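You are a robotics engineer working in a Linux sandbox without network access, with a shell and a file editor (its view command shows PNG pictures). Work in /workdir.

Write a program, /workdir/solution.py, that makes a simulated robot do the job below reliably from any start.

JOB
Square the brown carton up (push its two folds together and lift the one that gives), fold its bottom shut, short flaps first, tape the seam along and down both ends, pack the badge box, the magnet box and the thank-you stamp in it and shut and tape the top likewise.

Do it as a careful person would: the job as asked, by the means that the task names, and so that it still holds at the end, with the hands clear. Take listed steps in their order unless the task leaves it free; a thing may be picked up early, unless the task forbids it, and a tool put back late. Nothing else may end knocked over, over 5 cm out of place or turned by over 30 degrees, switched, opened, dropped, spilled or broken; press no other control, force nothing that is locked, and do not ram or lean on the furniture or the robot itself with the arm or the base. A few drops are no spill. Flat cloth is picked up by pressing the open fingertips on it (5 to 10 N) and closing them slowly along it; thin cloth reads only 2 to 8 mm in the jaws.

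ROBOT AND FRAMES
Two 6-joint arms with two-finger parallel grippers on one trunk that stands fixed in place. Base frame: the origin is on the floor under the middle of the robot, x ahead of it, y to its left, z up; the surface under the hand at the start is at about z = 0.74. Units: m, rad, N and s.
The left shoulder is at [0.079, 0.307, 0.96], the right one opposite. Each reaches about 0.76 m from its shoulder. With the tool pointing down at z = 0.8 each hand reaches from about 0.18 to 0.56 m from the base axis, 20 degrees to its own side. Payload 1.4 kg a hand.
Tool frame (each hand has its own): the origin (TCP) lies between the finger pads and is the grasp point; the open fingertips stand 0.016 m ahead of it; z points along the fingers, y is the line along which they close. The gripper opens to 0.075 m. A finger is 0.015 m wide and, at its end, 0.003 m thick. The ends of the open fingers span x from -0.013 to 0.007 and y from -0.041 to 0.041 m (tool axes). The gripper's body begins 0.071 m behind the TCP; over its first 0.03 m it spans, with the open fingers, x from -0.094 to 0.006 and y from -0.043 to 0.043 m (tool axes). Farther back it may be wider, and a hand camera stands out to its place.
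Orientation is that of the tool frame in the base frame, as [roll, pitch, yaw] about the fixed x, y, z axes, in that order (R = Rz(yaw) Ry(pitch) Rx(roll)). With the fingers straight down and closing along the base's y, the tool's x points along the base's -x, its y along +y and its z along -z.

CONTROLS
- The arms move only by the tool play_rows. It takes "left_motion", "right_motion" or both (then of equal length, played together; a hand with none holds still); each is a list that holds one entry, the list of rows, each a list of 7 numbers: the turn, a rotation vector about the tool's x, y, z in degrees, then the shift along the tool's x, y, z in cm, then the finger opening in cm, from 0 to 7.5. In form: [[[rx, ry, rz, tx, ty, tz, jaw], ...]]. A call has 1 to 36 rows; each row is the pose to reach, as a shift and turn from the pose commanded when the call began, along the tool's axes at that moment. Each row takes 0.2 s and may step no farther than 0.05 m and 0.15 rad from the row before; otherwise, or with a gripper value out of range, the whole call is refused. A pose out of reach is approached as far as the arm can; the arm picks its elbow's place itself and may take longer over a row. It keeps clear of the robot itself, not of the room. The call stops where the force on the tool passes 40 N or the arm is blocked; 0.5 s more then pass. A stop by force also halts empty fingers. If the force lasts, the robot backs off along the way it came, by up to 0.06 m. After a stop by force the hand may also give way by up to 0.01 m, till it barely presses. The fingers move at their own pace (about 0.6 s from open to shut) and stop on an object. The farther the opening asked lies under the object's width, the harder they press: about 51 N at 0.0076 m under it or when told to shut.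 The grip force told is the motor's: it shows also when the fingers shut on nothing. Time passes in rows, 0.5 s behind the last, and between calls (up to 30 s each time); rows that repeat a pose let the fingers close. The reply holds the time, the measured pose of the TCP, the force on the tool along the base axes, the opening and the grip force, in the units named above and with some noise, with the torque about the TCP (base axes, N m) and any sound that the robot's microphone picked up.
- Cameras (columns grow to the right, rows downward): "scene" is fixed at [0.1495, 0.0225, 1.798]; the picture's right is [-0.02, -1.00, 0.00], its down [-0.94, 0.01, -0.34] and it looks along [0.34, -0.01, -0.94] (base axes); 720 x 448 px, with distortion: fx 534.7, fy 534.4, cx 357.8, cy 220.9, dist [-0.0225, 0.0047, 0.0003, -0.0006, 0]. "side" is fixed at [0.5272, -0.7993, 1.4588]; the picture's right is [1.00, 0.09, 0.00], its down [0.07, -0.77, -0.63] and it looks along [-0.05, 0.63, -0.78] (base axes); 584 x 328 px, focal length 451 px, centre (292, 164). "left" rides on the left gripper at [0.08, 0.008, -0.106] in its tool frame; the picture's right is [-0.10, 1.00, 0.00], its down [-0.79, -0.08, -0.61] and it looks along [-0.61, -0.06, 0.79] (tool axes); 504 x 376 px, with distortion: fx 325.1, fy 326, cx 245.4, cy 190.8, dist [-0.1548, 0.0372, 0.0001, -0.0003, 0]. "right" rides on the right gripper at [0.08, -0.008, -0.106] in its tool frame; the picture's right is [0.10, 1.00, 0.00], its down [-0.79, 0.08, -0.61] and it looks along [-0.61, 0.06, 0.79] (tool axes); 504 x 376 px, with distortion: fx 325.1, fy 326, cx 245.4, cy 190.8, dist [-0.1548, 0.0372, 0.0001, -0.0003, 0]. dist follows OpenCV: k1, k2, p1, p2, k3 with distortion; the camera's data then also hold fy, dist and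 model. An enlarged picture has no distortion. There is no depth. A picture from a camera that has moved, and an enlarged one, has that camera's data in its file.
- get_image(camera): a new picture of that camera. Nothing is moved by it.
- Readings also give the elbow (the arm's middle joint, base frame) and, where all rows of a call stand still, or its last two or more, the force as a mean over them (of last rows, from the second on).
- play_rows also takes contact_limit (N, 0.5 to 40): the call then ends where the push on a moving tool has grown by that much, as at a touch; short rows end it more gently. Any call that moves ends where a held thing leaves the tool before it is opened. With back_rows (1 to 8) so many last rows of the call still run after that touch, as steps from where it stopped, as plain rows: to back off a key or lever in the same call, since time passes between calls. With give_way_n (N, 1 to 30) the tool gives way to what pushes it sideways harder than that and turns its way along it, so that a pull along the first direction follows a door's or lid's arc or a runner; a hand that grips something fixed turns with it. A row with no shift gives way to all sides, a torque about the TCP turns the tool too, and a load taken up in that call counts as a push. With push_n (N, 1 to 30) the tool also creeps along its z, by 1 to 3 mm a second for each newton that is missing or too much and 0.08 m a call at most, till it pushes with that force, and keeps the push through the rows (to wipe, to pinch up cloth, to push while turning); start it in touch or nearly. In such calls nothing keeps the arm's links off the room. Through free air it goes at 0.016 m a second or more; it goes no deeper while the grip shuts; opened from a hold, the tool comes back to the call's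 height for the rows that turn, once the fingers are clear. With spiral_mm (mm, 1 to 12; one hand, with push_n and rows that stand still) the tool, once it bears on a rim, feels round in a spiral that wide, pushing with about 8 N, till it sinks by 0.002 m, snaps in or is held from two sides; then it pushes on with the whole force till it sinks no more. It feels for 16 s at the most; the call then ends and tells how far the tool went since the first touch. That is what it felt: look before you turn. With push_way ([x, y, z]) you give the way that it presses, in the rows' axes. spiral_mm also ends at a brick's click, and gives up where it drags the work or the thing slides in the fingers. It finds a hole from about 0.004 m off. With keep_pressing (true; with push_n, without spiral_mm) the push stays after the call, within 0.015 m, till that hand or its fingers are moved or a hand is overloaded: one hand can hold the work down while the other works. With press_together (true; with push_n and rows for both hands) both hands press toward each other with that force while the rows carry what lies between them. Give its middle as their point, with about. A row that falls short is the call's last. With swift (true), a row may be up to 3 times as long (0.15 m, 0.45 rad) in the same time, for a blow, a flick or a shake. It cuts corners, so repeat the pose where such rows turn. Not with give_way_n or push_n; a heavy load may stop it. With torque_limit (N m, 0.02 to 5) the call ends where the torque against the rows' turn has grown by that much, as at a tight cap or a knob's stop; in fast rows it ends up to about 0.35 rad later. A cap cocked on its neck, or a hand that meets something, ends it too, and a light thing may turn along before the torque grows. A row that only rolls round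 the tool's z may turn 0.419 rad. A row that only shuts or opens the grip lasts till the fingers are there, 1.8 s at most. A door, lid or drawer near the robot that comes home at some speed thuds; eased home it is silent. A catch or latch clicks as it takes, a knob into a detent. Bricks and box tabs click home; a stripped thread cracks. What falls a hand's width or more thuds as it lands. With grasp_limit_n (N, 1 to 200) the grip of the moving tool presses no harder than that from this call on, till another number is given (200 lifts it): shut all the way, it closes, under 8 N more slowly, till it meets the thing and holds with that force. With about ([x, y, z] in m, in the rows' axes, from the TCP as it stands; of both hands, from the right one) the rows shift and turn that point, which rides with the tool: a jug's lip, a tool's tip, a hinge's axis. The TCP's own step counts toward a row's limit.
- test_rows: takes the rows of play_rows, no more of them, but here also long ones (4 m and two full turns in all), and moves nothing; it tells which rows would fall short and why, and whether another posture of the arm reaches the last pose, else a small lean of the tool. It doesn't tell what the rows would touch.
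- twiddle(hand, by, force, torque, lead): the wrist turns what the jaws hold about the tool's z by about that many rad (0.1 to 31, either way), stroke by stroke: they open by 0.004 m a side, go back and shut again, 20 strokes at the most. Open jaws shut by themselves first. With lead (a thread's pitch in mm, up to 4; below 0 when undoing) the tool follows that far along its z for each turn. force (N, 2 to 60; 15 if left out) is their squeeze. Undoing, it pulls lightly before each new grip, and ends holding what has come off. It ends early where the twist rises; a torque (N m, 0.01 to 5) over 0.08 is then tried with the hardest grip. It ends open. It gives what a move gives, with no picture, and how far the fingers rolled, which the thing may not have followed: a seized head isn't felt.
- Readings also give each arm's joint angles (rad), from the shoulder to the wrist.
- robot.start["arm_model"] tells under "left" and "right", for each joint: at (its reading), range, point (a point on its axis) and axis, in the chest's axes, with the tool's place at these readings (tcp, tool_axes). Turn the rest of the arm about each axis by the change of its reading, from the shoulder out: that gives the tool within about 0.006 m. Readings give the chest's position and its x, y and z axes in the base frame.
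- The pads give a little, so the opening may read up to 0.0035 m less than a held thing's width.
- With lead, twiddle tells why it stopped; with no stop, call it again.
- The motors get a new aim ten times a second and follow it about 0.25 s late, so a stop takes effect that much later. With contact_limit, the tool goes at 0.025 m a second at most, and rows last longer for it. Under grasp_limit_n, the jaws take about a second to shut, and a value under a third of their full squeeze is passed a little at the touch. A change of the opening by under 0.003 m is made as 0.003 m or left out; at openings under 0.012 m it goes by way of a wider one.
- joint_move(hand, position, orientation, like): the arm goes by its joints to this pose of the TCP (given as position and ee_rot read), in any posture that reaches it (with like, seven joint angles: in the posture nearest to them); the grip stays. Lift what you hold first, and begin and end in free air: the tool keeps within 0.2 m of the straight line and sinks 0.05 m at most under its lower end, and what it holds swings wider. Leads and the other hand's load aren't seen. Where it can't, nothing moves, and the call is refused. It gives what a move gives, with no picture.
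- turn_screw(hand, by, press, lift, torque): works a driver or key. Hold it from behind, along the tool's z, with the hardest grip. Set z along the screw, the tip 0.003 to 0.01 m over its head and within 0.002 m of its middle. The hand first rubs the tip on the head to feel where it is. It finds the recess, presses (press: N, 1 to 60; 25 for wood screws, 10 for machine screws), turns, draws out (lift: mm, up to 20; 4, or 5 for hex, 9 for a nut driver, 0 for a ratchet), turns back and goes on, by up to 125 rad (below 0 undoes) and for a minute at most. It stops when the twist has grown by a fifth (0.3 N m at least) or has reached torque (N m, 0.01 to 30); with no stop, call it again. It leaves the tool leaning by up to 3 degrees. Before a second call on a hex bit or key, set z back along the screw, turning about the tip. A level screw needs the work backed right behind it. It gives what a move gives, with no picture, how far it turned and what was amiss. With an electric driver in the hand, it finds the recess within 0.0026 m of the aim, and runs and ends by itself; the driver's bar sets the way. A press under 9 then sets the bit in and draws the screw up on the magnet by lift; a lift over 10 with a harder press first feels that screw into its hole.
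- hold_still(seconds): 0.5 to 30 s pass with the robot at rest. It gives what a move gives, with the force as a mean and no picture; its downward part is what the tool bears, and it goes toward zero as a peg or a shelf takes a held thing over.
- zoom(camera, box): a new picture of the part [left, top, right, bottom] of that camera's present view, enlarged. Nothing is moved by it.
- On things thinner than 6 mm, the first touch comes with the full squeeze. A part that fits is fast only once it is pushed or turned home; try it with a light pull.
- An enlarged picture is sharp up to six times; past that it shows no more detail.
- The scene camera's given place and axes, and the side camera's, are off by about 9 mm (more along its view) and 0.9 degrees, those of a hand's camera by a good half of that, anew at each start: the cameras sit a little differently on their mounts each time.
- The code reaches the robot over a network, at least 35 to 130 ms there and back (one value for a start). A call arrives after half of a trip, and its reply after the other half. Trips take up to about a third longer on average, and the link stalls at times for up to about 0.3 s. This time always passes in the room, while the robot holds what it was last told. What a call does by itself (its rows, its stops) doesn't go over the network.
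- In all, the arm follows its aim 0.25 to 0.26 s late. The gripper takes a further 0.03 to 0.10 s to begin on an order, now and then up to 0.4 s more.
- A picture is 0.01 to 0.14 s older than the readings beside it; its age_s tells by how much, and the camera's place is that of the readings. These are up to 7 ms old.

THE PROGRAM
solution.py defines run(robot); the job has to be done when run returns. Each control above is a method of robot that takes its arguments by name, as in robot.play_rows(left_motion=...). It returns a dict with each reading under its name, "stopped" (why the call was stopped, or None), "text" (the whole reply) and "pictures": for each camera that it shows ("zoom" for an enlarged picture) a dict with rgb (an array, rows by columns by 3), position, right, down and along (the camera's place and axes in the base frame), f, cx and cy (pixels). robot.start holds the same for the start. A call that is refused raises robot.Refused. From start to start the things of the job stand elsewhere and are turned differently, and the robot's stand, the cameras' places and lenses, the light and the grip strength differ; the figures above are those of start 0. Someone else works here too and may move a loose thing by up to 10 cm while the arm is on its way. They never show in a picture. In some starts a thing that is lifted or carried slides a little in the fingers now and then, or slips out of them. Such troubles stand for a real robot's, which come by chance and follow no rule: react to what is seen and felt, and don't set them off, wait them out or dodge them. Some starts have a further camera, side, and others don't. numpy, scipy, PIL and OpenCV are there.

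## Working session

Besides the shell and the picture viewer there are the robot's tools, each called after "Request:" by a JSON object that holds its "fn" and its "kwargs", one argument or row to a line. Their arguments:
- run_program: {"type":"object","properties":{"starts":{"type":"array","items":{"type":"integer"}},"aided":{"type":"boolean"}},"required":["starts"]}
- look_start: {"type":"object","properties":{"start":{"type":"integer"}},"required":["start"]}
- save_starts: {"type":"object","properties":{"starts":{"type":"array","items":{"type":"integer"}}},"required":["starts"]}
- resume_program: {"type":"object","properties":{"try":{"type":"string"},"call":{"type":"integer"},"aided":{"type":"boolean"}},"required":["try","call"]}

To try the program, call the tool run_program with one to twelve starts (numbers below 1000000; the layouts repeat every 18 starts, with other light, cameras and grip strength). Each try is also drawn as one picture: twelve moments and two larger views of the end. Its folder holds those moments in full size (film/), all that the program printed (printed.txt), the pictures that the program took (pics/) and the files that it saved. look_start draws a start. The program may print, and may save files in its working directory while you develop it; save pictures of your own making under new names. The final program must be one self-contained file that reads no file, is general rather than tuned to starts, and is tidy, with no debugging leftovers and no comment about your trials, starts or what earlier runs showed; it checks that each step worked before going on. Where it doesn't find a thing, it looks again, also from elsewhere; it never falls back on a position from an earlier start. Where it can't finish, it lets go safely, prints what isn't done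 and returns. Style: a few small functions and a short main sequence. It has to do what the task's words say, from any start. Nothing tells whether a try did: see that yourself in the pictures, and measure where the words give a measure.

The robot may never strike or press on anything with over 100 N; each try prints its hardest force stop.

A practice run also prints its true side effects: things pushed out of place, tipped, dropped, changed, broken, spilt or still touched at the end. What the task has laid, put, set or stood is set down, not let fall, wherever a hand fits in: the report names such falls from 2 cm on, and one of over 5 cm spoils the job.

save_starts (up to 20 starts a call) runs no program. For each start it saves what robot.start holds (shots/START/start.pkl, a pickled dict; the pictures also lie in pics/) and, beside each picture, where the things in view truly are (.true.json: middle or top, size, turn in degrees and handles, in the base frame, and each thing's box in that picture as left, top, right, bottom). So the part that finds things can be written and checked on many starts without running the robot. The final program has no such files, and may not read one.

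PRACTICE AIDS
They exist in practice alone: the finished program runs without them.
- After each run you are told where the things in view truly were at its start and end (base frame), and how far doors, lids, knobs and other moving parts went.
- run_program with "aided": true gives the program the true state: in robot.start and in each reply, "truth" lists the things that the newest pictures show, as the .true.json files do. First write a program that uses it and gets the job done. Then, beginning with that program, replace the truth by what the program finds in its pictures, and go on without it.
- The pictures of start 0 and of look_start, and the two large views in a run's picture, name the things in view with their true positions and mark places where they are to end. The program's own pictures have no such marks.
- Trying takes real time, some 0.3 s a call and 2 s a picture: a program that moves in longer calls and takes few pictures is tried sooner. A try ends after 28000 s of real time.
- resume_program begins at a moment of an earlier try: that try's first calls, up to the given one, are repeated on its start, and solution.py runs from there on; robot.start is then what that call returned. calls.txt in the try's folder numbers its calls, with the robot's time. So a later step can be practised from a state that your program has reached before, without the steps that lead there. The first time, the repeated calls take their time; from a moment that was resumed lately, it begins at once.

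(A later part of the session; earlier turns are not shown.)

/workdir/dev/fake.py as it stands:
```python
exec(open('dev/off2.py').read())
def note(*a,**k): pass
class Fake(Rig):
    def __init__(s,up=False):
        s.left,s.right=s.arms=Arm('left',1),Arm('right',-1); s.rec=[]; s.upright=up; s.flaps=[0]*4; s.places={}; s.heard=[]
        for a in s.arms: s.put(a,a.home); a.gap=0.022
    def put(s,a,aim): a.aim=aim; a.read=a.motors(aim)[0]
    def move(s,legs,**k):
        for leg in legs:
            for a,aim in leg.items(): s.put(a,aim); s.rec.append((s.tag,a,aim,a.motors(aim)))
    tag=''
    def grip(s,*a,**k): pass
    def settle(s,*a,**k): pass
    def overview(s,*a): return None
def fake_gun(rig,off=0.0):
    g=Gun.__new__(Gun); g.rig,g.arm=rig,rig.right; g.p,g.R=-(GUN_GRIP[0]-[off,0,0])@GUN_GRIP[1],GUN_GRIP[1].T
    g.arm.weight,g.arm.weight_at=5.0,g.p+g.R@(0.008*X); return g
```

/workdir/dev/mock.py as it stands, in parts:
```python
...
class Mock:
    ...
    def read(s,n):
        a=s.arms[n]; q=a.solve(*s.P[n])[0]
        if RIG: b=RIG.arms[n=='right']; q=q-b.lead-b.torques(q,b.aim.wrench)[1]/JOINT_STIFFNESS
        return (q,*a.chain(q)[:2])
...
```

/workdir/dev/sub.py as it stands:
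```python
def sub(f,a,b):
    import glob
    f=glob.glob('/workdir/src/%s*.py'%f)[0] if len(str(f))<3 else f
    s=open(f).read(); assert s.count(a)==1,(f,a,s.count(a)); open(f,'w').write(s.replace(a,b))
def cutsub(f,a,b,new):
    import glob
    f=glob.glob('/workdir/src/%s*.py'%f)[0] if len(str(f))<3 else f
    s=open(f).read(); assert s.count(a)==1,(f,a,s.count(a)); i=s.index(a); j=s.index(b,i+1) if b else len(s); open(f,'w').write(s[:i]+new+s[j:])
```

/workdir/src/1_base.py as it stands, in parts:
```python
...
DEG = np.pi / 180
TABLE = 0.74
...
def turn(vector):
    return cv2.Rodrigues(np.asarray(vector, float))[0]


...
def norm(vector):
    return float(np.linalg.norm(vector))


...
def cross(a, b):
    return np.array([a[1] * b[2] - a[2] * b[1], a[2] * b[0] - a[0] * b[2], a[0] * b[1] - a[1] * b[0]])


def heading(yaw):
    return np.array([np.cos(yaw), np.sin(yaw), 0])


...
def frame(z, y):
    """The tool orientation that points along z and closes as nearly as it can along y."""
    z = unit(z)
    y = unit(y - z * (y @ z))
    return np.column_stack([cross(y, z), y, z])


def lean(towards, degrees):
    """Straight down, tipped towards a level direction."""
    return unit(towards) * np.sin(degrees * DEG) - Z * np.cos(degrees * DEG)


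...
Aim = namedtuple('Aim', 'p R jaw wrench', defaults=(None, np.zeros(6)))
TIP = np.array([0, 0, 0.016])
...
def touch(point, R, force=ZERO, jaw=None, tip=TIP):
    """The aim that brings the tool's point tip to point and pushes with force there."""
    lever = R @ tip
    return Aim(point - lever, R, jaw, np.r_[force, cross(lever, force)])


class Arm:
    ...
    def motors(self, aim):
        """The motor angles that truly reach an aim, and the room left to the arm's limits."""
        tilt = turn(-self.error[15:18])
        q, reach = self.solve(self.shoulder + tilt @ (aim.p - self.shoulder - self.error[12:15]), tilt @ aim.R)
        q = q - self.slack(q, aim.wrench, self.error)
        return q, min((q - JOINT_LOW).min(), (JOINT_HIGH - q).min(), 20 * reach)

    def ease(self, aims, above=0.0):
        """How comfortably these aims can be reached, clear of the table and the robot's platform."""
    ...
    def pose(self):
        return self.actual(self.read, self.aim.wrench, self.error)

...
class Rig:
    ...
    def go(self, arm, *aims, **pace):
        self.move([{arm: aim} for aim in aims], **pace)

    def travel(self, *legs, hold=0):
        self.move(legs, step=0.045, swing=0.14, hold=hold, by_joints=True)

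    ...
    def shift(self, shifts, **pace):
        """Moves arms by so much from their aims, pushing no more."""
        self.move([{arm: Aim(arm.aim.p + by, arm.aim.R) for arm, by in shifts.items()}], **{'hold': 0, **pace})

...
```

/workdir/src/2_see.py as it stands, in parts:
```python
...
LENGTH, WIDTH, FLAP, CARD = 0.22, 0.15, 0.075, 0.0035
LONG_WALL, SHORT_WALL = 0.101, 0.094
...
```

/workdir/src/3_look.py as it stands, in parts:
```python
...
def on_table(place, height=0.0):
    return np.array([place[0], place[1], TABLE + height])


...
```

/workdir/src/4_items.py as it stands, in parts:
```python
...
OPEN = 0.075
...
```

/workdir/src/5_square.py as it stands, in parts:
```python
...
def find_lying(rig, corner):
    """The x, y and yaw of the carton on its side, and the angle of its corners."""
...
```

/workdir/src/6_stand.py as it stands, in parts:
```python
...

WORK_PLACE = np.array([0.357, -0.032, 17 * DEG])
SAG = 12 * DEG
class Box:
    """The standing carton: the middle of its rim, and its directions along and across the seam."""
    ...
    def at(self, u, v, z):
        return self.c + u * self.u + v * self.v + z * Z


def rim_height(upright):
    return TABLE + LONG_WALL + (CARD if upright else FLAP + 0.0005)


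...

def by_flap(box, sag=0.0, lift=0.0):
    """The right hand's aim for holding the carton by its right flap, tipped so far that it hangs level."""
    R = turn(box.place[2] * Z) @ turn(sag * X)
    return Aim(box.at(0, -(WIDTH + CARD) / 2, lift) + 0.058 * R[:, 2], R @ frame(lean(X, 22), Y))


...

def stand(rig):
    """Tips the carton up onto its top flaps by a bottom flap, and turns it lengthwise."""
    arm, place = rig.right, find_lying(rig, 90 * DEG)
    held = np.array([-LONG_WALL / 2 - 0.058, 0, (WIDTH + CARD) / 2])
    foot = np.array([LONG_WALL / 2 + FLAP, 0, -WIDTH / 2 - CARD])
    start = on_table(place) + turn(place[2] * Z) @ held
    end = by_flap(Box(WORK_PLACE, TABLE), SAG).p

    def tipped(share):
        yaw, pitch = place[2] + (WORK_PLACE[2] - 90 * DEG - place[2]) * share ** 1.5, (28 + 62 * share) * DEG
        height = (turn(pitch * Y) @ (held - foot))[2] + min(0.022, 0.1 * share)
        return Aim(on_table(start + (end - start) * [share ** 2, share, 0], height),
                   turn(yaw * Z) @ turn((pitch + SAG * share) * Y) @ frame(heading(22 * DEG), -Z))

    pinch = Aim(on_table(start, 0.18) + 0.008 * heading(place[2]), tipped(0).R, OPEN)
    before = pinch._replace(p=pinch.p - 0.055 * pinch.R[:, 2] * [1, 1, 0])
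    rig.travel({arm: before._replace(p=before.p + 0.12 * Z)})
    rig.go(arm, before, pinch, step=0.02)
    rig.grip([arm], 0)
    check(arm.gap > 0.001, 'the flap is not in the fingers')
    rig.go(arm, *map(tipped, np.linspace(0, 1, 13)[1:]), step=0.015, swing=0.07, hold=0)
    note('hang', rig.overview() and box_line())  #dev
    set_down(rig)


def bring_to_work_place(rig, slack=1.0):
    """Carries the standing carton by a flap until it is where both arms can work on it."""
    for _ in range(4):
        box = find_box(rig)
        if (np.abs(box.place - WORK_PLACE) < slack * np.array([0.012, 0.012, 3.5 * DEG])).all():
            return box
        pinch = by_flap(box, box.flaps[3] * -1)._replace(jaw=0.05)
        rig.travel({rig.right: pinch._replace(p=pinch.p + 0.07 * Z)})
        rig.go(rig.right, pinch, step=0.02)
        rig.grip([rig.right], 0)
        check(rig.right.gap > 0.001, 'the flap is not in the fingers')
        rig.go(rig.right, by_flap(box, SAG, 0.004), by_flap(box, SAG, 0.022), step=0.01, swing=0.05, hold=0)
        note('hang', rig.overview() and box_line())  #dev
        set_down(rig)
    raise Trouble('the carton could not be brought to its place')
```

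View /workdir/v/m.png

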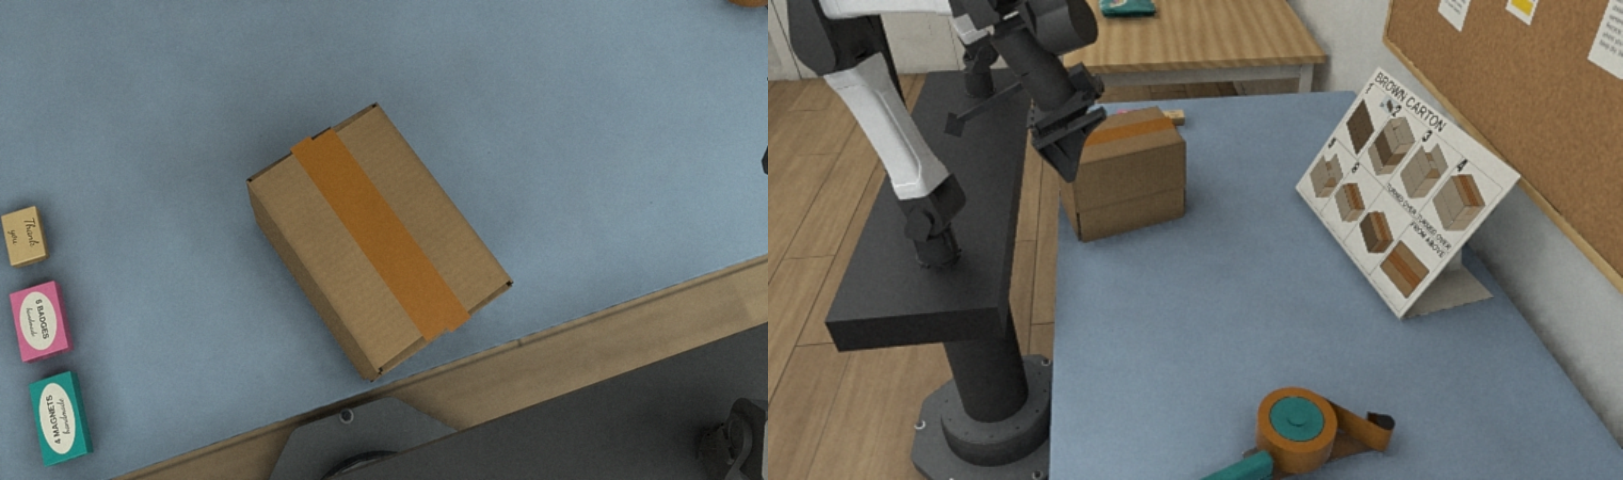

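```bash
cd /workdir && cat > /tmp/a.py <<'EOF'
exec(open('dev/fake.py').read())
rig=Fake(); L,Rr=rig.arms
def left(box,c,phi,lam,f=10):
    R=turn(phi*DEG*box.v)@frame(-box.v,box.u)@turn(lam*DEG*Y)
    return touch(c+0.0785*box.v,R,-f*box.v,OPEN)
for place in ([0.357,-0.032,17],[0.37,-0.036,18]):
  box=Box(np.array(place)*[1,1,DEG],0.925); print(place)
  print('phi ',' '.join(f'{l:5d}' for l in range(-40,41,10)))
  for phi in range(-210,211,30):
    print(f'{phi:4d}',' '.join(f'{L.ease([left(box,box.c,phi,l)]):5.2f}' for l in range(-40,41,10)), np.round(L.motors(left(box,box.c,phi,0))[0],1))
for z in (0.925,0.866,0.80):
  box=Box(np.array([0.37,-0.036,18*DEG]),z); print(z)
  for tilt in (50,60,70):
    print(tilt,[(az,round(float(Rr.ease([touch(box.c-0.0785*box.v,frame(lean(turn(-az*DEG*Z)@box.v,tilt),cross(Z,turn(-az*DEG*Z)@box.v)),10*box.v,0)])),2)) for az in (0,15,30,45)])
EOF
python3 /tmp/a.py
```

```text
[0.357, -0.032, 17]
phi    -40   -30   -20   -10     0    10    20    30    40
-210 -0.24 -0.24 -0.28 -0.38 -0.56 -0.81 -1.07 -1.24 -1.33 [ 0.3  0.8  2.7 -2.   0.6  2.6]
-180 -0.43 -0.51 -0.65 -0.85 -1.08 -0.92 -1.13 -1.25 -1.31 [ 0.4  0.9  2.7 -2.1  0.7 -3.1]
-150 -0.52 -0.75 -1.06 -0.79 -0.61 -0.96 -1.15 -1.24 -1.28 [ 0.4  0.9  2.8 -2.1  0.7 -2.6]
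-120 -0.42 -0.99 -0.53 -0.18 -0.59 -0.88 -1.03 -1.09 -1.11 [ 0.5  0.8  2.9 -2.1  0.8 -2.1]
 -90 -0.48 -0.15 -0.26 -0.37 -0.47 -0.55 -0.56 -0.50 -0.40 [ 0.5  0.6  2.9 -2.   0.8 -1.6]
 -60 -1.85 -1.51 -0.99 -0.58 -0.28 -0.00  0.10  0.16  0.26 [ 0.5  0.4  2.9 -1.8  0.8 -1. ]
 -30 -1.61 -1.44 -1.14 -0.67 -0.11  0.19  0.27  0.39  0.53 [ 0.4  0.3  2.9 -1.6  0.7 -0.5]
   0 -1.50 -1.36 -1.10 -0.66 -0.02  0.32  0.47  0.63  0.81 [ 0.4  0.3  2.8 -1.6  0.7  0. ]
  30 -1.39 -1.23 -0.97 -0.57 -0.02  0.43  0.49  0.53  0.60 [ 0.3  0.4  2.7 -1.6  0.6  0.5]
  60 -1.16 -0.99 -0.74 -0.44 -0.08  0.38  0.26  0.23  0.28 [ 0.3  0.5  2.7 -1.6  0.6  1. ]
  90 -0.56 -0.50 -0.40 -0.29 -0.18 -0.07  0.03 -0.00 -0.79 [ 0.3  0.6  2.7 -1.7  0.6  1.6]
 120  0.07  0.10  0.00 -0.15 -0.30 -0.52 -0.86 -1.25 -1.49 [ 0.3  0.7  2.7 -1.8  0.6  2.1]
 150 -0.24 -0.24 -0.28 -0.38 -0.56 -0.81 -1.07 -1.24 -1.33 [ 0.3  0.8  2.7 -2.   0.6  2.6]
 180 -0.43 -0.51 -0.65 -0.85 -1.08 -0.92 -1.13 -1.25 -1.31 [ 0.4  0.9  2.7 -2.1  0.7  3.1]
 210 -0.52 -0.75 -1.06 -0.79 -0.61 -0.96 -1.15 -1.24 -1.28 [ 0.4  0.9  2.8 -2.1  0.7 -2.6]
[0.37, -0.036, 18]
phi    -40   -30   -20   -10     0    10    20    30    40
-210 -0.25 -0.25 -0.29 -0.39 -0.56 -0.80 -1.07 -1.18 -1.28 [ 0.3  0.8  2.6 -1.9  0.6  2.6]
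-180 -0.45 -0.54 -0.67 -0.86 -1.08 -0.88 -1.08 -1.20 -1.26 [ 0.4  0.9  2.7 -2.   0.7 -3.1]
-150 -0.56 -0.79 -1.07 -0.77 -0.56 -0.90 -1.09 -1.18 -1.23 [ 0.4  0.9  2.8 -2.1  0.7 -2.6]
-120 -0.49 -1.07 -0.49 -0.17 -0.53 -0.80 -0.95 -1.02 -1.04 [ 0.5  0.8  2.8 -2.1  0.8 -2.1]
 -90 -0.51 -0.12 -0.22 -0.33 -0.42 -0.48 -0.49 -0.43 -0.35 [ 0.5  0.6  2.9 -2.   0.8 -1.6]
 -60 -1.77 -1.41 -0.90 -0.52 -0.24  0.02  0.14  0.20  0.31 [ 0.5  0.4  2.9 -1.8  0.8 -1. ]
 -30 -1.55 -1.37 -1.07 -0.62 -0.08  0.23  0.31  0.43  0.57 [ 0.4  0.3  2.8 -1.6  0.7 -0.5]
   0 -1.44 -1.30 -1.04 -0.60 -0.00  0.36  0.50  0.67  0.85 [ 0.4  0.3  2.8 -1.5  0.7  0. ]
  30 -1.33 -1.17 -0.91 -0.52  0.00  0.47  0.51  0.54  0.61 [ 0.3  0.4  2.7 -1.5  0.6  0.5]
  60 -1.09 -0.92 -0.68 -0.39 -0.05  0.39  0.28  0.24  0.28 [ 0.3  0.5  2.7 -1.6  0.6  1. ]
  90 -0.49 -0.44 -0.35 -0.25 -0.15 -0.04  0.05  0.02 -0.84 [ 0.3  0.6  2.6 -1.7  0.6  1.6]
 120  0.06  0.10  0.03 -0.12 -0.26 -0.47 -0.79 -1.16 -1.41 [ 0.3  0.7  2.6 -1.8  0.6  2.1]
 150 -0.25 -0.25 -0.29 -0.39 -0.56 -0.80 -1.07 -1.18 -1.28 [ 0.3  0.8  2.6 -1.9  0.6  2.6]
 180 -0.45 -0.54 -0.67 -0.86 -1.08 -0.88 -1.08 -1.20 -1.26 [ 0.4  0.9  2.7 -2.   0.7  3.1]
 210 -0.56 -0.79 -1.07 -0.77 -0.56 -0.90 -1.09 -1.18 -1.23 [ 0.4  0.9  2.8 -2.1  0.7 -2.6]
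0.925
50 [(0, 0.28), (15, 0.66), (30, 0.76), (45, 0.86)]
60 [(0, 0.18), (15, 0.48), (30, 0.59), (45, 0.69)]
70 [(0, -0.06), (15, 0.3), (30, 0.42), (45, 0.53)]
0.866
50 [(0, 0.35), (15, 0.66), (30, 0.76), (45, 0.72)]
60 [(0, 0.18), (15, 0.48), (30, 0.59), (45, 0.57)]
70 [(0, -0.06), (15, 0.3), (30, 0.42), (45, 0.43)]
0.8
50 [(0, 0.35), (15, 0.49), (30, 0.49), (45, 0.49)]
60 [(0, 0.18), (15, 0.28), (30, 0.28), (45, 0.28)]
70 [(0, -0.06), (15, 0.06), (30, 0.06), (45, 0.06)]
```

```bash
cd /workdir && python3 - <<'EOF'
exec(open('dev/sub.py').read())
sub(6,'WORK_PLACE = np.array([0.357, -0.032, 17 * DEG])','WORK_PLACES = {False: np.array([0.357, -0.032, 17 * DEG]), True: np.array([0.382, -0.04, 19.5 * DEG])}')
cutsub(6,'def by_flap',None,'''def stand(rig):
    """Tips the carton up onto its top flaps by a bottom flap, and turns it lengthwise."""
    arm, place, goal = rig.right, find_lying(rig, 90 * DEG), WORK_PLACES[False]
    held = np.array([-LONG_WALL / 2 - 0.058, 0, (WIDTH + CARD) / 2])
    foot = np.array([LONG_WALL / 2 + FLAP, 0, -WIDTH / 2 - CARD])
    start = on_table(place) + turn(place[2] * Z) @ held

    def standing(sag=0.0, lift=0.0):
        R = turn(goal[2] * Z) @ turn(sag * X)
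        hinge = Box(goal, rim_height(False)).at(0, -(WIDTH + CARD) / 2, lift)
        return Aim(hinge + 0.058 * R[:, 2], R @ frame(lean(X, 22), Y))

    def tipped(share):
        yaw, pitch = place[2] + (goal[2] - 90 * DEG - place[2]) * share ** 1.5, (28 + 62 * share) * DEG
        height = (turn(pitch * Y) @ (held - foot))[2] + min(0.022, 0.1 * share)
        return Aim(on_table(start + (standing(SAG).p - start) * [share ** 2, share, 0], height),
                   turn(yaw * Z) @ turn((pitch + SAG * share) * Y) @ frame(heading(22 * DEG), -Z))

    pinch = Aim(on_table(start, 0.18) + 0.008 * heading(place[2]), tipped(0).R, OPEN)
    before = pinch._replace(p=pinch.p - 0.055 * pinch.R[:, 2] * [1, 1, 0])
    rig.travel({arm: before._replace(p=before.p + 0.12 * Z)})
    rig.go(arm, before, pinch, step=0.02)
    rig.grip([arm], 0)
    check(arm.gap > 0.001, 'the flap is not in the fingers')
    rig.go(arm, *map(tipped, np.linspace(0, 1, 13)[1:]), standing(SAG, 0.022), step=0.015, swing=0.07, hold=0)
    rig.go(arm, standing(SAG, 0.004), standing(), step=0.006, swing=0.05)
    rig.grip([arm], 0.03)
    rig.shift({arm: 0.05 * Z})
    rig.places['carton'] = goal


def carry(rig, poses, force):
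    """Squeezes the long walls between the left hand's open fingers and the right one's tip, through these poses.

    A pose is the x, y, yaw and height of the point between the hands, and the left hand's roll."""
    def hands(pose, force=0.0, gap=0.0, up=0.0):
        v, leg = heading(pose[2] + np.pi / 2), {}
        for arm, roll, jaw in ((rig.left, pose[4], OPEN), (rig.right, -40, 0)):
            side = arm.side * v
            R = turn(roll * DEG * v) @ frame(lean(-side, 62), cross(side, Z))
            point = on_table(pose, pose[3] + up) + (WIDTH / 2 + CARD + 0.004 + gap) * side
            leg[arm] = touch(point, R, -force * side, jaw, TIP - 0.003 * X)
        return leg

    first, last = poses[0], poses[-1]
    rig.travel(hands(first, 0, 0.045, 0.09))
    rig.move([hands(first, 0, 0.025), hands(first, 0, 0.008)], step=0.02)
    rig.settle(rig.arms)
    rig.move([hands(first, 2), hands(first, force)], rows=3)
    try:
        check(abs(norm(rig.left.point() - rig.right.point()) - WIDTH - 0.013) < 0.014, 'the carton is not between the hands')
        rig.move([hands(pose, force) for pose in poses[1:]], step=0.008, swing=0.07, hold=2)
        note('carried', rig.overview() and box_line())  #dev
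    finally:
        rig.move([hands(last, 2), hands(last, 0, 0.005)], rows=2, hold=0)
    rig.move([hands(last, 0, 0.025), hands(last, 0, 0.045, 0.09)], hold=0)
    rig.places['carton'] = np.array(last[:3])


def bring_to_work_place(rig, slack=1.0):
    """Slides the standing carton to where both arms can work on it."""
    goal, height = WORK_PLACES[rig.upright], rim_height(rig.upright) - TABLE - 0.03
    for left in range(4, -1, -1):
        box = find_box(rig)
        if (np.abs(box.place - goal) < slack * np.array([0.01, 0.01, 2.5 * DEG]) * (1 + 0.5 * (left < 2))).all():
            return box
        check(left, 'the carton could not be brought to its place')
        carry(rig, [(*place, height, 0) for place in np.linspace(box.place, goal, 3)], 5)
''')
open('src/8_turn.py','w').write('''

# ---- turning the carton over

AXIS_HEIGHTS = FLAP + LONG_WALL / 2 - 0.005, LENGTH / 2 + CARD, CARD + LONG_WALL / 2 + 0.005


def turn_over(rig):
    """Turns the carton over its far end, in two quarter turns."""
    place, goal = find_box(rig).place, WORK_PLACES[True]
    for low, high, end in zip(AXIS_HEIGHTS, (0.178, 0.144), AXIS_HEIGHTS[1:]):
        carry(rig, [(*place, low, 45), (*place, low + 0.015, 45)]
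              + [(*place + (goal - place) * share, high, 45 - 90 * share) for share in np.linspace(0.2, 0.8, 4)]
              + [(*goal, end + 0.015, -45), (*goal, end - 0.002, -45)], 10)
        place = goal
    rig.upright, rig.flaps = True, [0, 0, 0, 0]
    find_box(rig)
''')
EOF
cat > /tmp/a.py <<'EOF'
exec(open('dev/fake.py').read())
rig=Fake(); box=Box(WORK_PLACES[False],rim_height(False))
find_box=lambda rig:box
check=lambda *a:None
box_line=lambda:''
turn_over(rig)
print(' '.join(f'{a.name[0]}{a.ease([aim]):.2f}' for t,a,aim,_ in rig.rec if a is rig.left))
print(' '.join(f'{a.name[0]}{a.ease([aim]):.2f}' for t,a,aim,_ in rig.rec if a is rig.right))
for up in (0,1):
  for d in ([0,0,0],[0.05,0,0],[-0.05,0,0],[0,0.06,0],[0,-0.06,0],[0,0,0.25],[0,0,-0.3]):
    rig.rec=[]; carry(rig,[(*WORK_PLACES[up]+d,rim_height(up)-TABLE-0.03,0)]*2,5); print(up,d,[round(min(a.ease([aim]) for t,a,aim,_ in rig.rec if a is b),2) for b in rig.arms])
EOF
python3 /tmp/a.py | sed 's/np.float64//g'
```

```text
l0.31 l0.33 l0.35 l0.36 l0.36 l0.36 l0.55 l0.65 l0.53 l0.41 l0.23 l0.23 l0.22 l0.20 l0.13 l0.22 l0.33 l0.36 l0.38 l0.39 l0.39 l0.39 l0.58 l0.62 l0.49 l0.36 l0.00 l-0.09 l-0.09 l-0.11 l-0.20 l0.09
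r-0.30 r-0.12 r0.03 r0.10 r0.10 r0.10 r0.06 r0.01 r-0.03 r-0.07 r-0.11 r-0.11 r-0.11 r-0.15 r-0.31 r-0.47 r-0.47 r-0.31 r-0.18 r-0.11 r-0.11 r-0.11 r-0.11 r-0.11 r-0.11 r-0.11 r-0.11 r-0.11 r-0.11 r-0.15 r-0.31 r-0.47
0 [0, 0, 0] [(0.44), (-0.3)]
0 [0.05, 0, 0] [(0.63), (-0.28)]
0 [-0.05, 0, 0] [(0.27), (-0.32)]
0 [0, 0.06, 0] [(0.44), (0.22)]
0 [0, -0.06, 0] [(0.52), (-0.79)]
0 [0, 0, 0.25] [(0.26), (-0.84)]
0 [0, 0, -0.3] [(0.49), (0.3)]
1 [0, 0, 0] [(0.33), (-0.47)]
1 [0.05, 0, 0] [(0.33), (-0.44)]
1 [-0.05, 0, 0] [(0.21), (-0.49)]
1 [0, 0.06, 0] [(0.33), (0.02)]
1 [0, -0.06, 0] [(0.33), (-0.88)]
1 [0, 0, 0.25] [(0.24), (-0.95)]
1 [0, 0, -0.3] [(0.33), (0.33)]
```

```bash
cd /workdir && ls && wc -l src/*.py && cat src/1_base.py
```

```text
b.sh
dev
l.sh
m.py
mk.py
pics
r.py
runs
shots
solution.py
src
start0
tl.sh
v
  360 src/1_base.py
  214 src/2_see.py
  129 src/3_look.py
  103 src/4_items.py
  101 src/5_square.py
  123 src/6_stand.py
   67 src/7_fold.py
  221 src/8_tape.py
   17 src/8_turn.py
   26 src/9_main.py
 1361 total
"""Squares up a flat carton, folds and tapes its bottom, turns it over, packs it, and folds and tapes its top."""
from collections import namedtuple
from contextlib import suppress
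from functools import partial

import cv2
import numpy as np
from scipy.spatial.transform import Rotation

X, Y, Z = np.eye(3)
ZERO = np.zeros(3)
DEG = np.pi / 180
TABLE = 0.74


class Trouble(Exception):
    """A step did not go as planned."""


def check(condition, trouble):
    if not condition:
        raise Trouble(trouble)


# ---- geometry

def turn(vector):
    return cv2.Rodrigues(np.asarray(vector, float))[0]


def turn_of(R):
    return cv2.Rodrigues(R)[0].ravel()


def norm(vector):
    return float(np.linalg.norm(vector))


def unit(vector):
    return np.asarray(vector, float) / norm(vector)


def cross(a, b):
    return np.array([a[1] * b[2] - a[2] * b[1], a[2] * b[0] - a[0] * b[2], a[0] * b[1] - a[1] * b[0]])


def heading(yaw):
    return np.array([np.cos(yaw), np.sin(yaw), 0])


def wrap(angle, period=2 * np.pi):
    return (angle + period / 2) % period - period / 2


def frame(z, y):
    """The tool orientation that points along z and closes as nearly as it can along y."""
    z = unit(z)
    y = unit(y - z * (y @ z))
    return np.column_stack([cross(y, z), y, z])


def lean(towards, degrees):
    """Straight down, tipped towards a level direction."""
    return unit(towards) * np.sin(degrees * DEG) - Z * np.cos(degrees * DEG)


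def between(a, b, share):
    return a[0] + (b[0] - a[0]) * share, a[1] @ turn(turn_of(a[1].T @ b[1]) * share)


# ---- the arms

Aim = namedtuple('Aim', 'p R jaw wrench', defaults=(None, np.zeros(6)))
TIP = np.array([0, 0, 0.016])
HAND_OUTLINE = np.array([[0.1, 0, -0.106], [-0.094, 0.043, -0.071], [-0.094, -0.043, -0.071], [0.006, 0.043, -0.071],
                         [0.006, -0.043, -0.071], [-0.044, 0.04, -0.166], [-0.044, -0.04, -0.166]])
JOINT_LOW = np.array([-2.583, -1.536, 0.035, -1.536, 0.035, -2.059])
JOINT_HIGH = np.array([3.019, 2.059, 3.054, 1.536, 3.107, 2.059])
JOINT_STIFFNESS = np.array([80, 80, 80, 10, 10, 10])
JOINT_FRICTION = np.radians([0.3, 1.3, 1.0, 1.2, 0.95, 0.85])
JOINT_FLEX = np.radians([0.03, 0.05, 0.1, 0.35, 0.6, 1.3])
# How far an arm may differ from its readings: joint zeros, joint flex, shoulder place and turn, camera place and turn.
ARM_DOUBT = np.r_[np.radians([0.7, 1, 1, 3, 1.2, 2]), 0.5 * JOINT_FLEX, [0.008] * 3, [0.007] * 3, [0.004] * 3,
                  [0.006] * 3]
WRIST = np.array([0.044, 0, 0.1663])
FLANGE = turn(-90 * DEG * X)
UPPER_ARM, FOREARM, ELBOW_BEND = 0.264, np.hypot(0.06, 0.245), np.arctan2(0.06, 0.245)


def touch(point, R, force=ZERO, jaw=None, tip=TIP):
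    """The aim that brings the tool's point tip to point and pushes with force there."""
    lever = R @ tip
    return Aim(point - lever, R, jaw, np.r_[force, cross(lever, force)])


class Arm:
    """One arm: its kinematics, how it truly deviates from them, and what it was last told."""

    def __init__(self, name, side):
        self.name, self.side = name, side
        self.mirror = np.diag([1.0, -side, 1.0])
        self.shoulder = np.array([0.06, 0.3 * side, 0.96])
        self.home = Aim(np.array([0.28, 0.38 * side, 1.06]), frame(lean(X, 25), Y))
        self.error = np.zeros(len(ARM_DOUBT))
        self.weight, self.weight_at = 0.0, ZERO
        self.lead = np.zeros(6)
        self.read = self.sent = self.aim = self.gap = None

    def chain(self, q):
        """The ideal tool pose at these joint angles, with the joints' places and axes."""
        R = turn(q[0] * Z)
        places, axes = [ZERO, 0.02 * R[:, 0]], [Z] + [R[:, 1]] * 3
        for angle, link in zip(q[1:4], ([0, 0, UPPER_ARM], [-0.06, 0, 0.245], [0, 0, 0.074])):
            R = R @ turn(angle * Y)
            places.append(places[-1] + R @ link)
        axes.append(R[:, 0])
        R = R @ turn(q[4] * X)
        axes.append(R[:, 1])
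        R = self.mirror @ R @ turn(q[5] * Y) @ FLANGE @ self.mirror
        places = np.array(places + places[-1:]) @ self.mirror + self.shoulder
        return places[-1] + R @ WRIST, R, places, -self.side * np.array(axes) @ self.mirror

    def solve(self, p, R):
        """The ideal joint angles for a tool pose, and how far the arm is from being stretched out."""
        w = self.mirror @ (p - R @ WRIST - self.shoulder)
        q1 = np.arctan2(w[1], w[0])
        M = turn(-q1 * Z) @ self.mirror @ R @ self.mirror
        q5, pitch = np.arccos(np.clip(M[1, 2], -1, 1)), (np.arctan2(M[0, 2], M[2, 2]) + 1) % (2 * np.pi) - 1
        M = (turn(pitch * Y) @ turn(q5 * X)).T @ M @ FLANGE.T
        out, up = np.hypot(w[0], w[1]) - 0.02 - 0.074 * np.sin(pitch), w[2] - 0.074 * np.cos(pitch)
        bend = np.arccos(np.clip((out ** 2 + up ** 2 - UPPER_ARM ** 2 - FOREARM ** 2) / (2 * UPPER_ARM * FOREARM), -1, 1))
        q2 = np.arctan2(out, up) - np.arctan2(FOREARM * np.sin(bend), UPPER_ARM + FOREARM * np.cos(bend))
        q3 = bend + ELBOW_BEND
        q = np.array([q1, q2, q3, pitch - q2 - q3, q5, np.arctan2(M[0, 2], M[0, 0])])
        return q, UPPER_ARM + FOREARM - np.hypot(out, up)

    def torques(self, q, wrench):
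        """Joint torques from the arm's own weight, and those that carry its load and push with wrench."""
        p, R, places, axes = self.chain(q)
        centres = np.array([ZERO, (places[1] + places[2]) / 2, (places[2] + places[3]) / 2, (places[3] + places[4]) / 2,
                            places[4] + 0.02 * R[:, 2], p + R @ [-0.03, 0, -0.09]])
        weights = 9.81 * np.array([[0], [1.2], [1.0], [0.45], [0.4], [0.7]])
        levers = np.cumsum((weights * centres)[::-1], 0)[::-1] - np.cumsum(weights[::-1], 0)[::-1] * places
        force = wrench[:3] + self.weight * Z
        moment = wrench[3:] + cross(R @ self.weight_at, self.weight * Z)
        return (axes * np.cross(levers, -Z)).sum(1), (axes * (np.cross(p - places, force) + moment)).sum(1)

    def slack(self, q, wrench, error):
        """How far the links stand from the motors' angles."""
        own, work = self.torques(q, wrench)
        return error[:6] + (JOINT_FLEX + error[6:12]) * (own - work)

    def actual(self, q, wrench, error):
        """The true tool pose at these motor angles."""
        p, R = self.chain(q + self.slack(q, wrench, error))[:2]
        tilt = turn(error[15:18])
        return self.shoulder + error[12:15] + tilt @ (p - self.shoulder), tilt @ R

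    def motors(self, aim):
        """The motor angles that truly reach an aim, and the room left to the arm's limits."""
        tilt = turn(-self.error[15:18])
        q, reach = self.solve(self.shoulder + tilt @ (aim.p - self.shoulder - self.error[12:15]), tilt @ aim.R)
        q = q - self.slack(q, aim.wrench, self.error)
        return q, min((q - JOINT_LOW).min(), (JOINT_HIGH - q).min(), 20 * reach)

    def ease(self, aims, above=0.0):
        """How comfortably these aims can be reached, clear of the table and the robot's platform."""
        rooms = []
        for aim in aims:
            q, room = self.motors(aim)
            p, R = self.command(q, aim.wrench)
            asked, meant = p + HAND_OUTLINE @ R.T, aim.p + HAND_OUTLINE @ aim.R.T
            rooms += [room, 8 * np.maximum(asked[:, 0] - 0.175, asked[:, 2] - 0.87).min(),
                      8 * (meant[:, 2].min() - TABLE - above)]
        return min(rooms)

    def easiest(self, plans, enough=0.15, least=-np.inf, above=0.0):
        """The first of these lists of aims that is easy enough, or else the easiest; None if all are too hard."""
        best = None
        for plan in plans:
            ease = self.ease(plan, above)
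            if ease > least:
                best, least = plan, ease
            if ease >= enough:
                break
        return best

    def pose(self):
        return self.actual(self.read, self.aim.wrench, self.error)

    def point(self, tip=TIP):
        p, R = self.pose()
        return p + R @ tip

    def command(self, q, wrench):
        """The pose to ask for, so that the soft, sticky joints come to q and push with wrench."""
        q = q + self.lead + self.torques(q, wrench)[1] / JOINT_STIFFNESS
        return self.chain(np.clip(q, JOINT_LOW + 0.005, JOINT_HIGH - 0.005))[:2]

    def rows_to(self, aim, step, swing):
        joints = np.abs(self.motors(aim)[0] - self.motors(self.aim)[0]).max()
        angle = norm(turn_of(self.aim.R.T @ aim.R))
        return int(np.ceil(max(norm(aim.p - self.aim.p) / step, angle / swing, joints / 0.2)))

    def track(self, aim, count, by_joints):
        """The rows that lead to an aim, each a little ahead of the joints' friction."""
        start, aim = self.aim, aim._replace(jaw=self.aim.jaw if aim.jaw is None else aim.jaw)
        first = previous = self.motors(start)[0]
        last, rows = self.motors(aim)[0], []
        for share in np.arange(1, count + 1) / count:
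            wrench = start.wrench + (aim.wrench - start.wrench) * share
            q, room = self.motors(Aim(*between(start, aim, share), None, wrench))
            if by_joints or room < -0.05 or np.abs(q - previous).max() > 0.6:
                q = first + (last - first) * share
            self.lead = np.clip(self.lead + 6 * (q - previous), np.minimum(self.lead, -JOINT_FRICTION),
                                np.maximum(self.lead, JOINT_FRICTION))
            rows.append((*self.command(q, wrench), aim.jaw))
            previous = q
        self.aim = aim
        return rows

    def nudge(self):
        """Rows that take out what the joints' friction has left of the way to the aim."""
        q = self.motors(self.aim)[0]
        miss = q - self.read
        pull = self.lead + miss
        lead = np.where((pull * miss > 0) & (np.abs(pull) > 0.7 * JOINT_FRICTION), pull,
                        0.9 * JOINT_FRICTION * np.sign(miss))
        self.lead = np.where(np.abs(miss) > 0.12 * JOINT_FRICTION, lead, self.lead)
        return [(*self.command(q, self.aim.wrench), self.aim.jaw)] * 2

    def forget_aim(self):
        """Takes the place where the arm stands as its aim."""
        self.sent, self.lead = self.chain(self.read)[:2], np.zeros(6)
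        self.aim = Aim(*self.actual(self.read, np.zeros(6), self.error), self.aim.jaw if self.aim else self.gap)


class Rig:
    """The robot's two arms and its cameras, and what is known of the things on the table."""

    def __init__(self, robot):
        self.robot = robot
        self.left, self.right = self.arms = Arm('left', 1), Arm('right', -1)
        self.scene_error = np.zeros(6)
        self.table_colour, self.heard, self.places = {}, [], {}
        self.upright, self.flaps = False, [0, 0, 0, 0]
        self.scene = View(robot.start['pictures']['scene'])
        self.take_in(robot.start)
        for arm in self.arms:
            arm.forget_aim()

    def take_in(self, reply):
        for arm in self.arms:
            R = Rotation.from_euler('xyz', reply[arm.name + '_ee_rot']).as_matrix()
            joints = np.array(reply[arm.name + '_joint angles'])[[0, 1, 3, 4, 5, 6]]
            solved = arm.solve(np.array(reply[arm.name + '_position']), R)[0]
            arm.read = solved if np.abs(solved - joints).max() < 0.006 else joints
            arm.gap = reply[arm.name + '_finger_gap']
        self.heard.append(str(reply.get('heard', '')))

    def send(self, plan, **options):
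        """Plays rows of (position, orientation, jaw) for each arm in plan."""
        rows, last = {arm: [] for arm in plan}, {arm: arm.sent for arm in plan}
        for goals in zip(*plan.values()):
            count = 1 + int(max(max(norm(goal[0] - last[arm][0]) / 0.048, norm(turn_of(last[arm][1].T @ goal[1])) / 0.145)
                                for arm, goal in zip(plan, goals)))
            for arm, goal in zip(plan, goals):
                rows[arm] += [(*between(last[arm], goal, (i + 1) / count), goal[2]) for i in range(count)]
                last[arm] = goal
        total = len(next(iter(rows.values())))
        for part in np.array_split(np.arange(total), -(-total // 36)):
            motions = {}
            for arm in plan:
                p0, R0 = arm.sent
                motions[arm.name + '_motion'] = [[
                    np.r_[turn_of(R0.T @ R) / DEG, 100 * R0.T @ (p - p0), np.clip(100 * jaw, 0, 7.5)].tolist()
                    for p, R, jaw in rows[arm][part[0]:part[-1] + 1]]]
                arm.sent = rows[arm][part[-1]][:2]
            reply = self.robot.play_rows(**motions, **options)
            self.take_in(reply)
            stop = reply['stopped'] or next((key for key in reply if 'out of reach' in key), None)
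            if stop:
                for arm in plan:
                    arm.forget_aim()
                    with suppress(self.robot.Refused):
                        self.swing(arm, arm.aim)
                raise Trouble(stop)

    def move(self, legs, step=0.03, swing=0.1, rows=1, hold=1, by_joints=False):
        """Moves through legs, each a dict that gives some arms their next aim."""
        plan = {arm: [] for leg in legs for arm in leg}
        for leg in legs:
            count = max(rows, *(arm.rows_to(aim, step, swing) for arm, aim in leg.items()))
            for arm in plan:
                plan[arm] += arm.track(leg.get(arm, arm.aim), count, by_joints)
        self.send({arm: rows + rows[-1:] * hold for arm, rows in plan.items()})

    def go(self, arm, *aims, **pace):
        self.move([{arm: aim} for aim in aims], **pace)

    def travel(self, *legs, hold=0):
        self.move(legs, step=0.045, swing=0.14, hold=hold, by_joints=True)

    def swing(self, arm, aim):
        """Lets the robot find its own way through free air; this also renews what the arm was last told."""
        q, arm.lead = arm.motors(aim)[0], np.zeros(6)
        p, R = arm.command(q, aim.wrench)
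        reply = self.robot.joint_move(hand=arm.name, position=p.tolist(), like=np.insert(q, 2, 0).tolist(),
                                      orientation=Rotation.from_matrix(R).as_euler('xyz').tolist())
        arm.sent, arm.aim = (p, R), aim._replace(jaw=arm.aim.jaw)
        self.take_in(reply)

    def withdraw(self):
        """Stops pushing, and lifts both hands clear of whatever they were at."""
        poses = {arm: arm.pose() for arm in self.arms}
        for back, height in ((0, 0), (0.02, 0), (0.02, 0.98)):
            with suppress(Trouble):
                self.move([{arm: Aim(p - back * R[:, 2] + max(back, height - p[2]) * Z, R)
                            for arm, (p, R) in poses.items()}], rows=3)

    def shift(self, shifts, **pace):
        """Moves arms by so much from their aims, pushing no more."""
        self.move([{arm: Aim(arm.aim.p + by, arm.aim.R) for arm, by in shifts.items()}], **{'hold': 0, **pace})

    def grip(self, arms, jaw, rows=3, **options):
        for arm in arms:
            arm.aim = arm.aim._replace(jaw=jaw)
        self.send({arm: [(*arm.sent, jaw)] * rows for arm in arms}, **options)

    def settle(self, arms, tolerance=0.002):
        for _ in range(2):
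            plan = {arm: arm.nudge() for arm in arms if norm(arm.pose()[0] - arm.aim.p) > tolerance}
            if plan:
                self.send(plan)

    def rest(self):
        """Brings the hands up and aside, out of the scene camera's way."""
        leg = {arm: arm.home for arm in self.arms if norm(arm.aim.p - arm.home.p) > 0.01}
        if leg:
            self.travel(leg)

    def look(self, arm):
        """A picture from a hand's camera."""
        view = View(self.robot.get_image(camera=arm.name)['pictures'][arm.name], self.table_colour.get(arm.name))
        self.table_colour[arm.name] = view.table
        view.ride_on(arm)
        return view

    def overview(self, point=None, size=0.5):
        """A picture from the scene camera, enlarged around point if one is given."""
        if point is None:
            picture = self.robot.get_image(camera='scene')['pictures']['scene']
        else:
            middle, half = self.scene.project(point), self.scene.K[0, 0] * size / 2 / norm(point - self.scene.p)
            box = np.clip([middle - half, middle + half], 0, self.scene.warm.shape[::-1]).ravel()
            picture = self.robot.zoom(camera='scene', box=[int(edge) for edge in box])['pictures']['zoom']
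        view = View(picture, self.scene.table)
        view.p, view.R = view.placed(self.scene_error)
        return view
```

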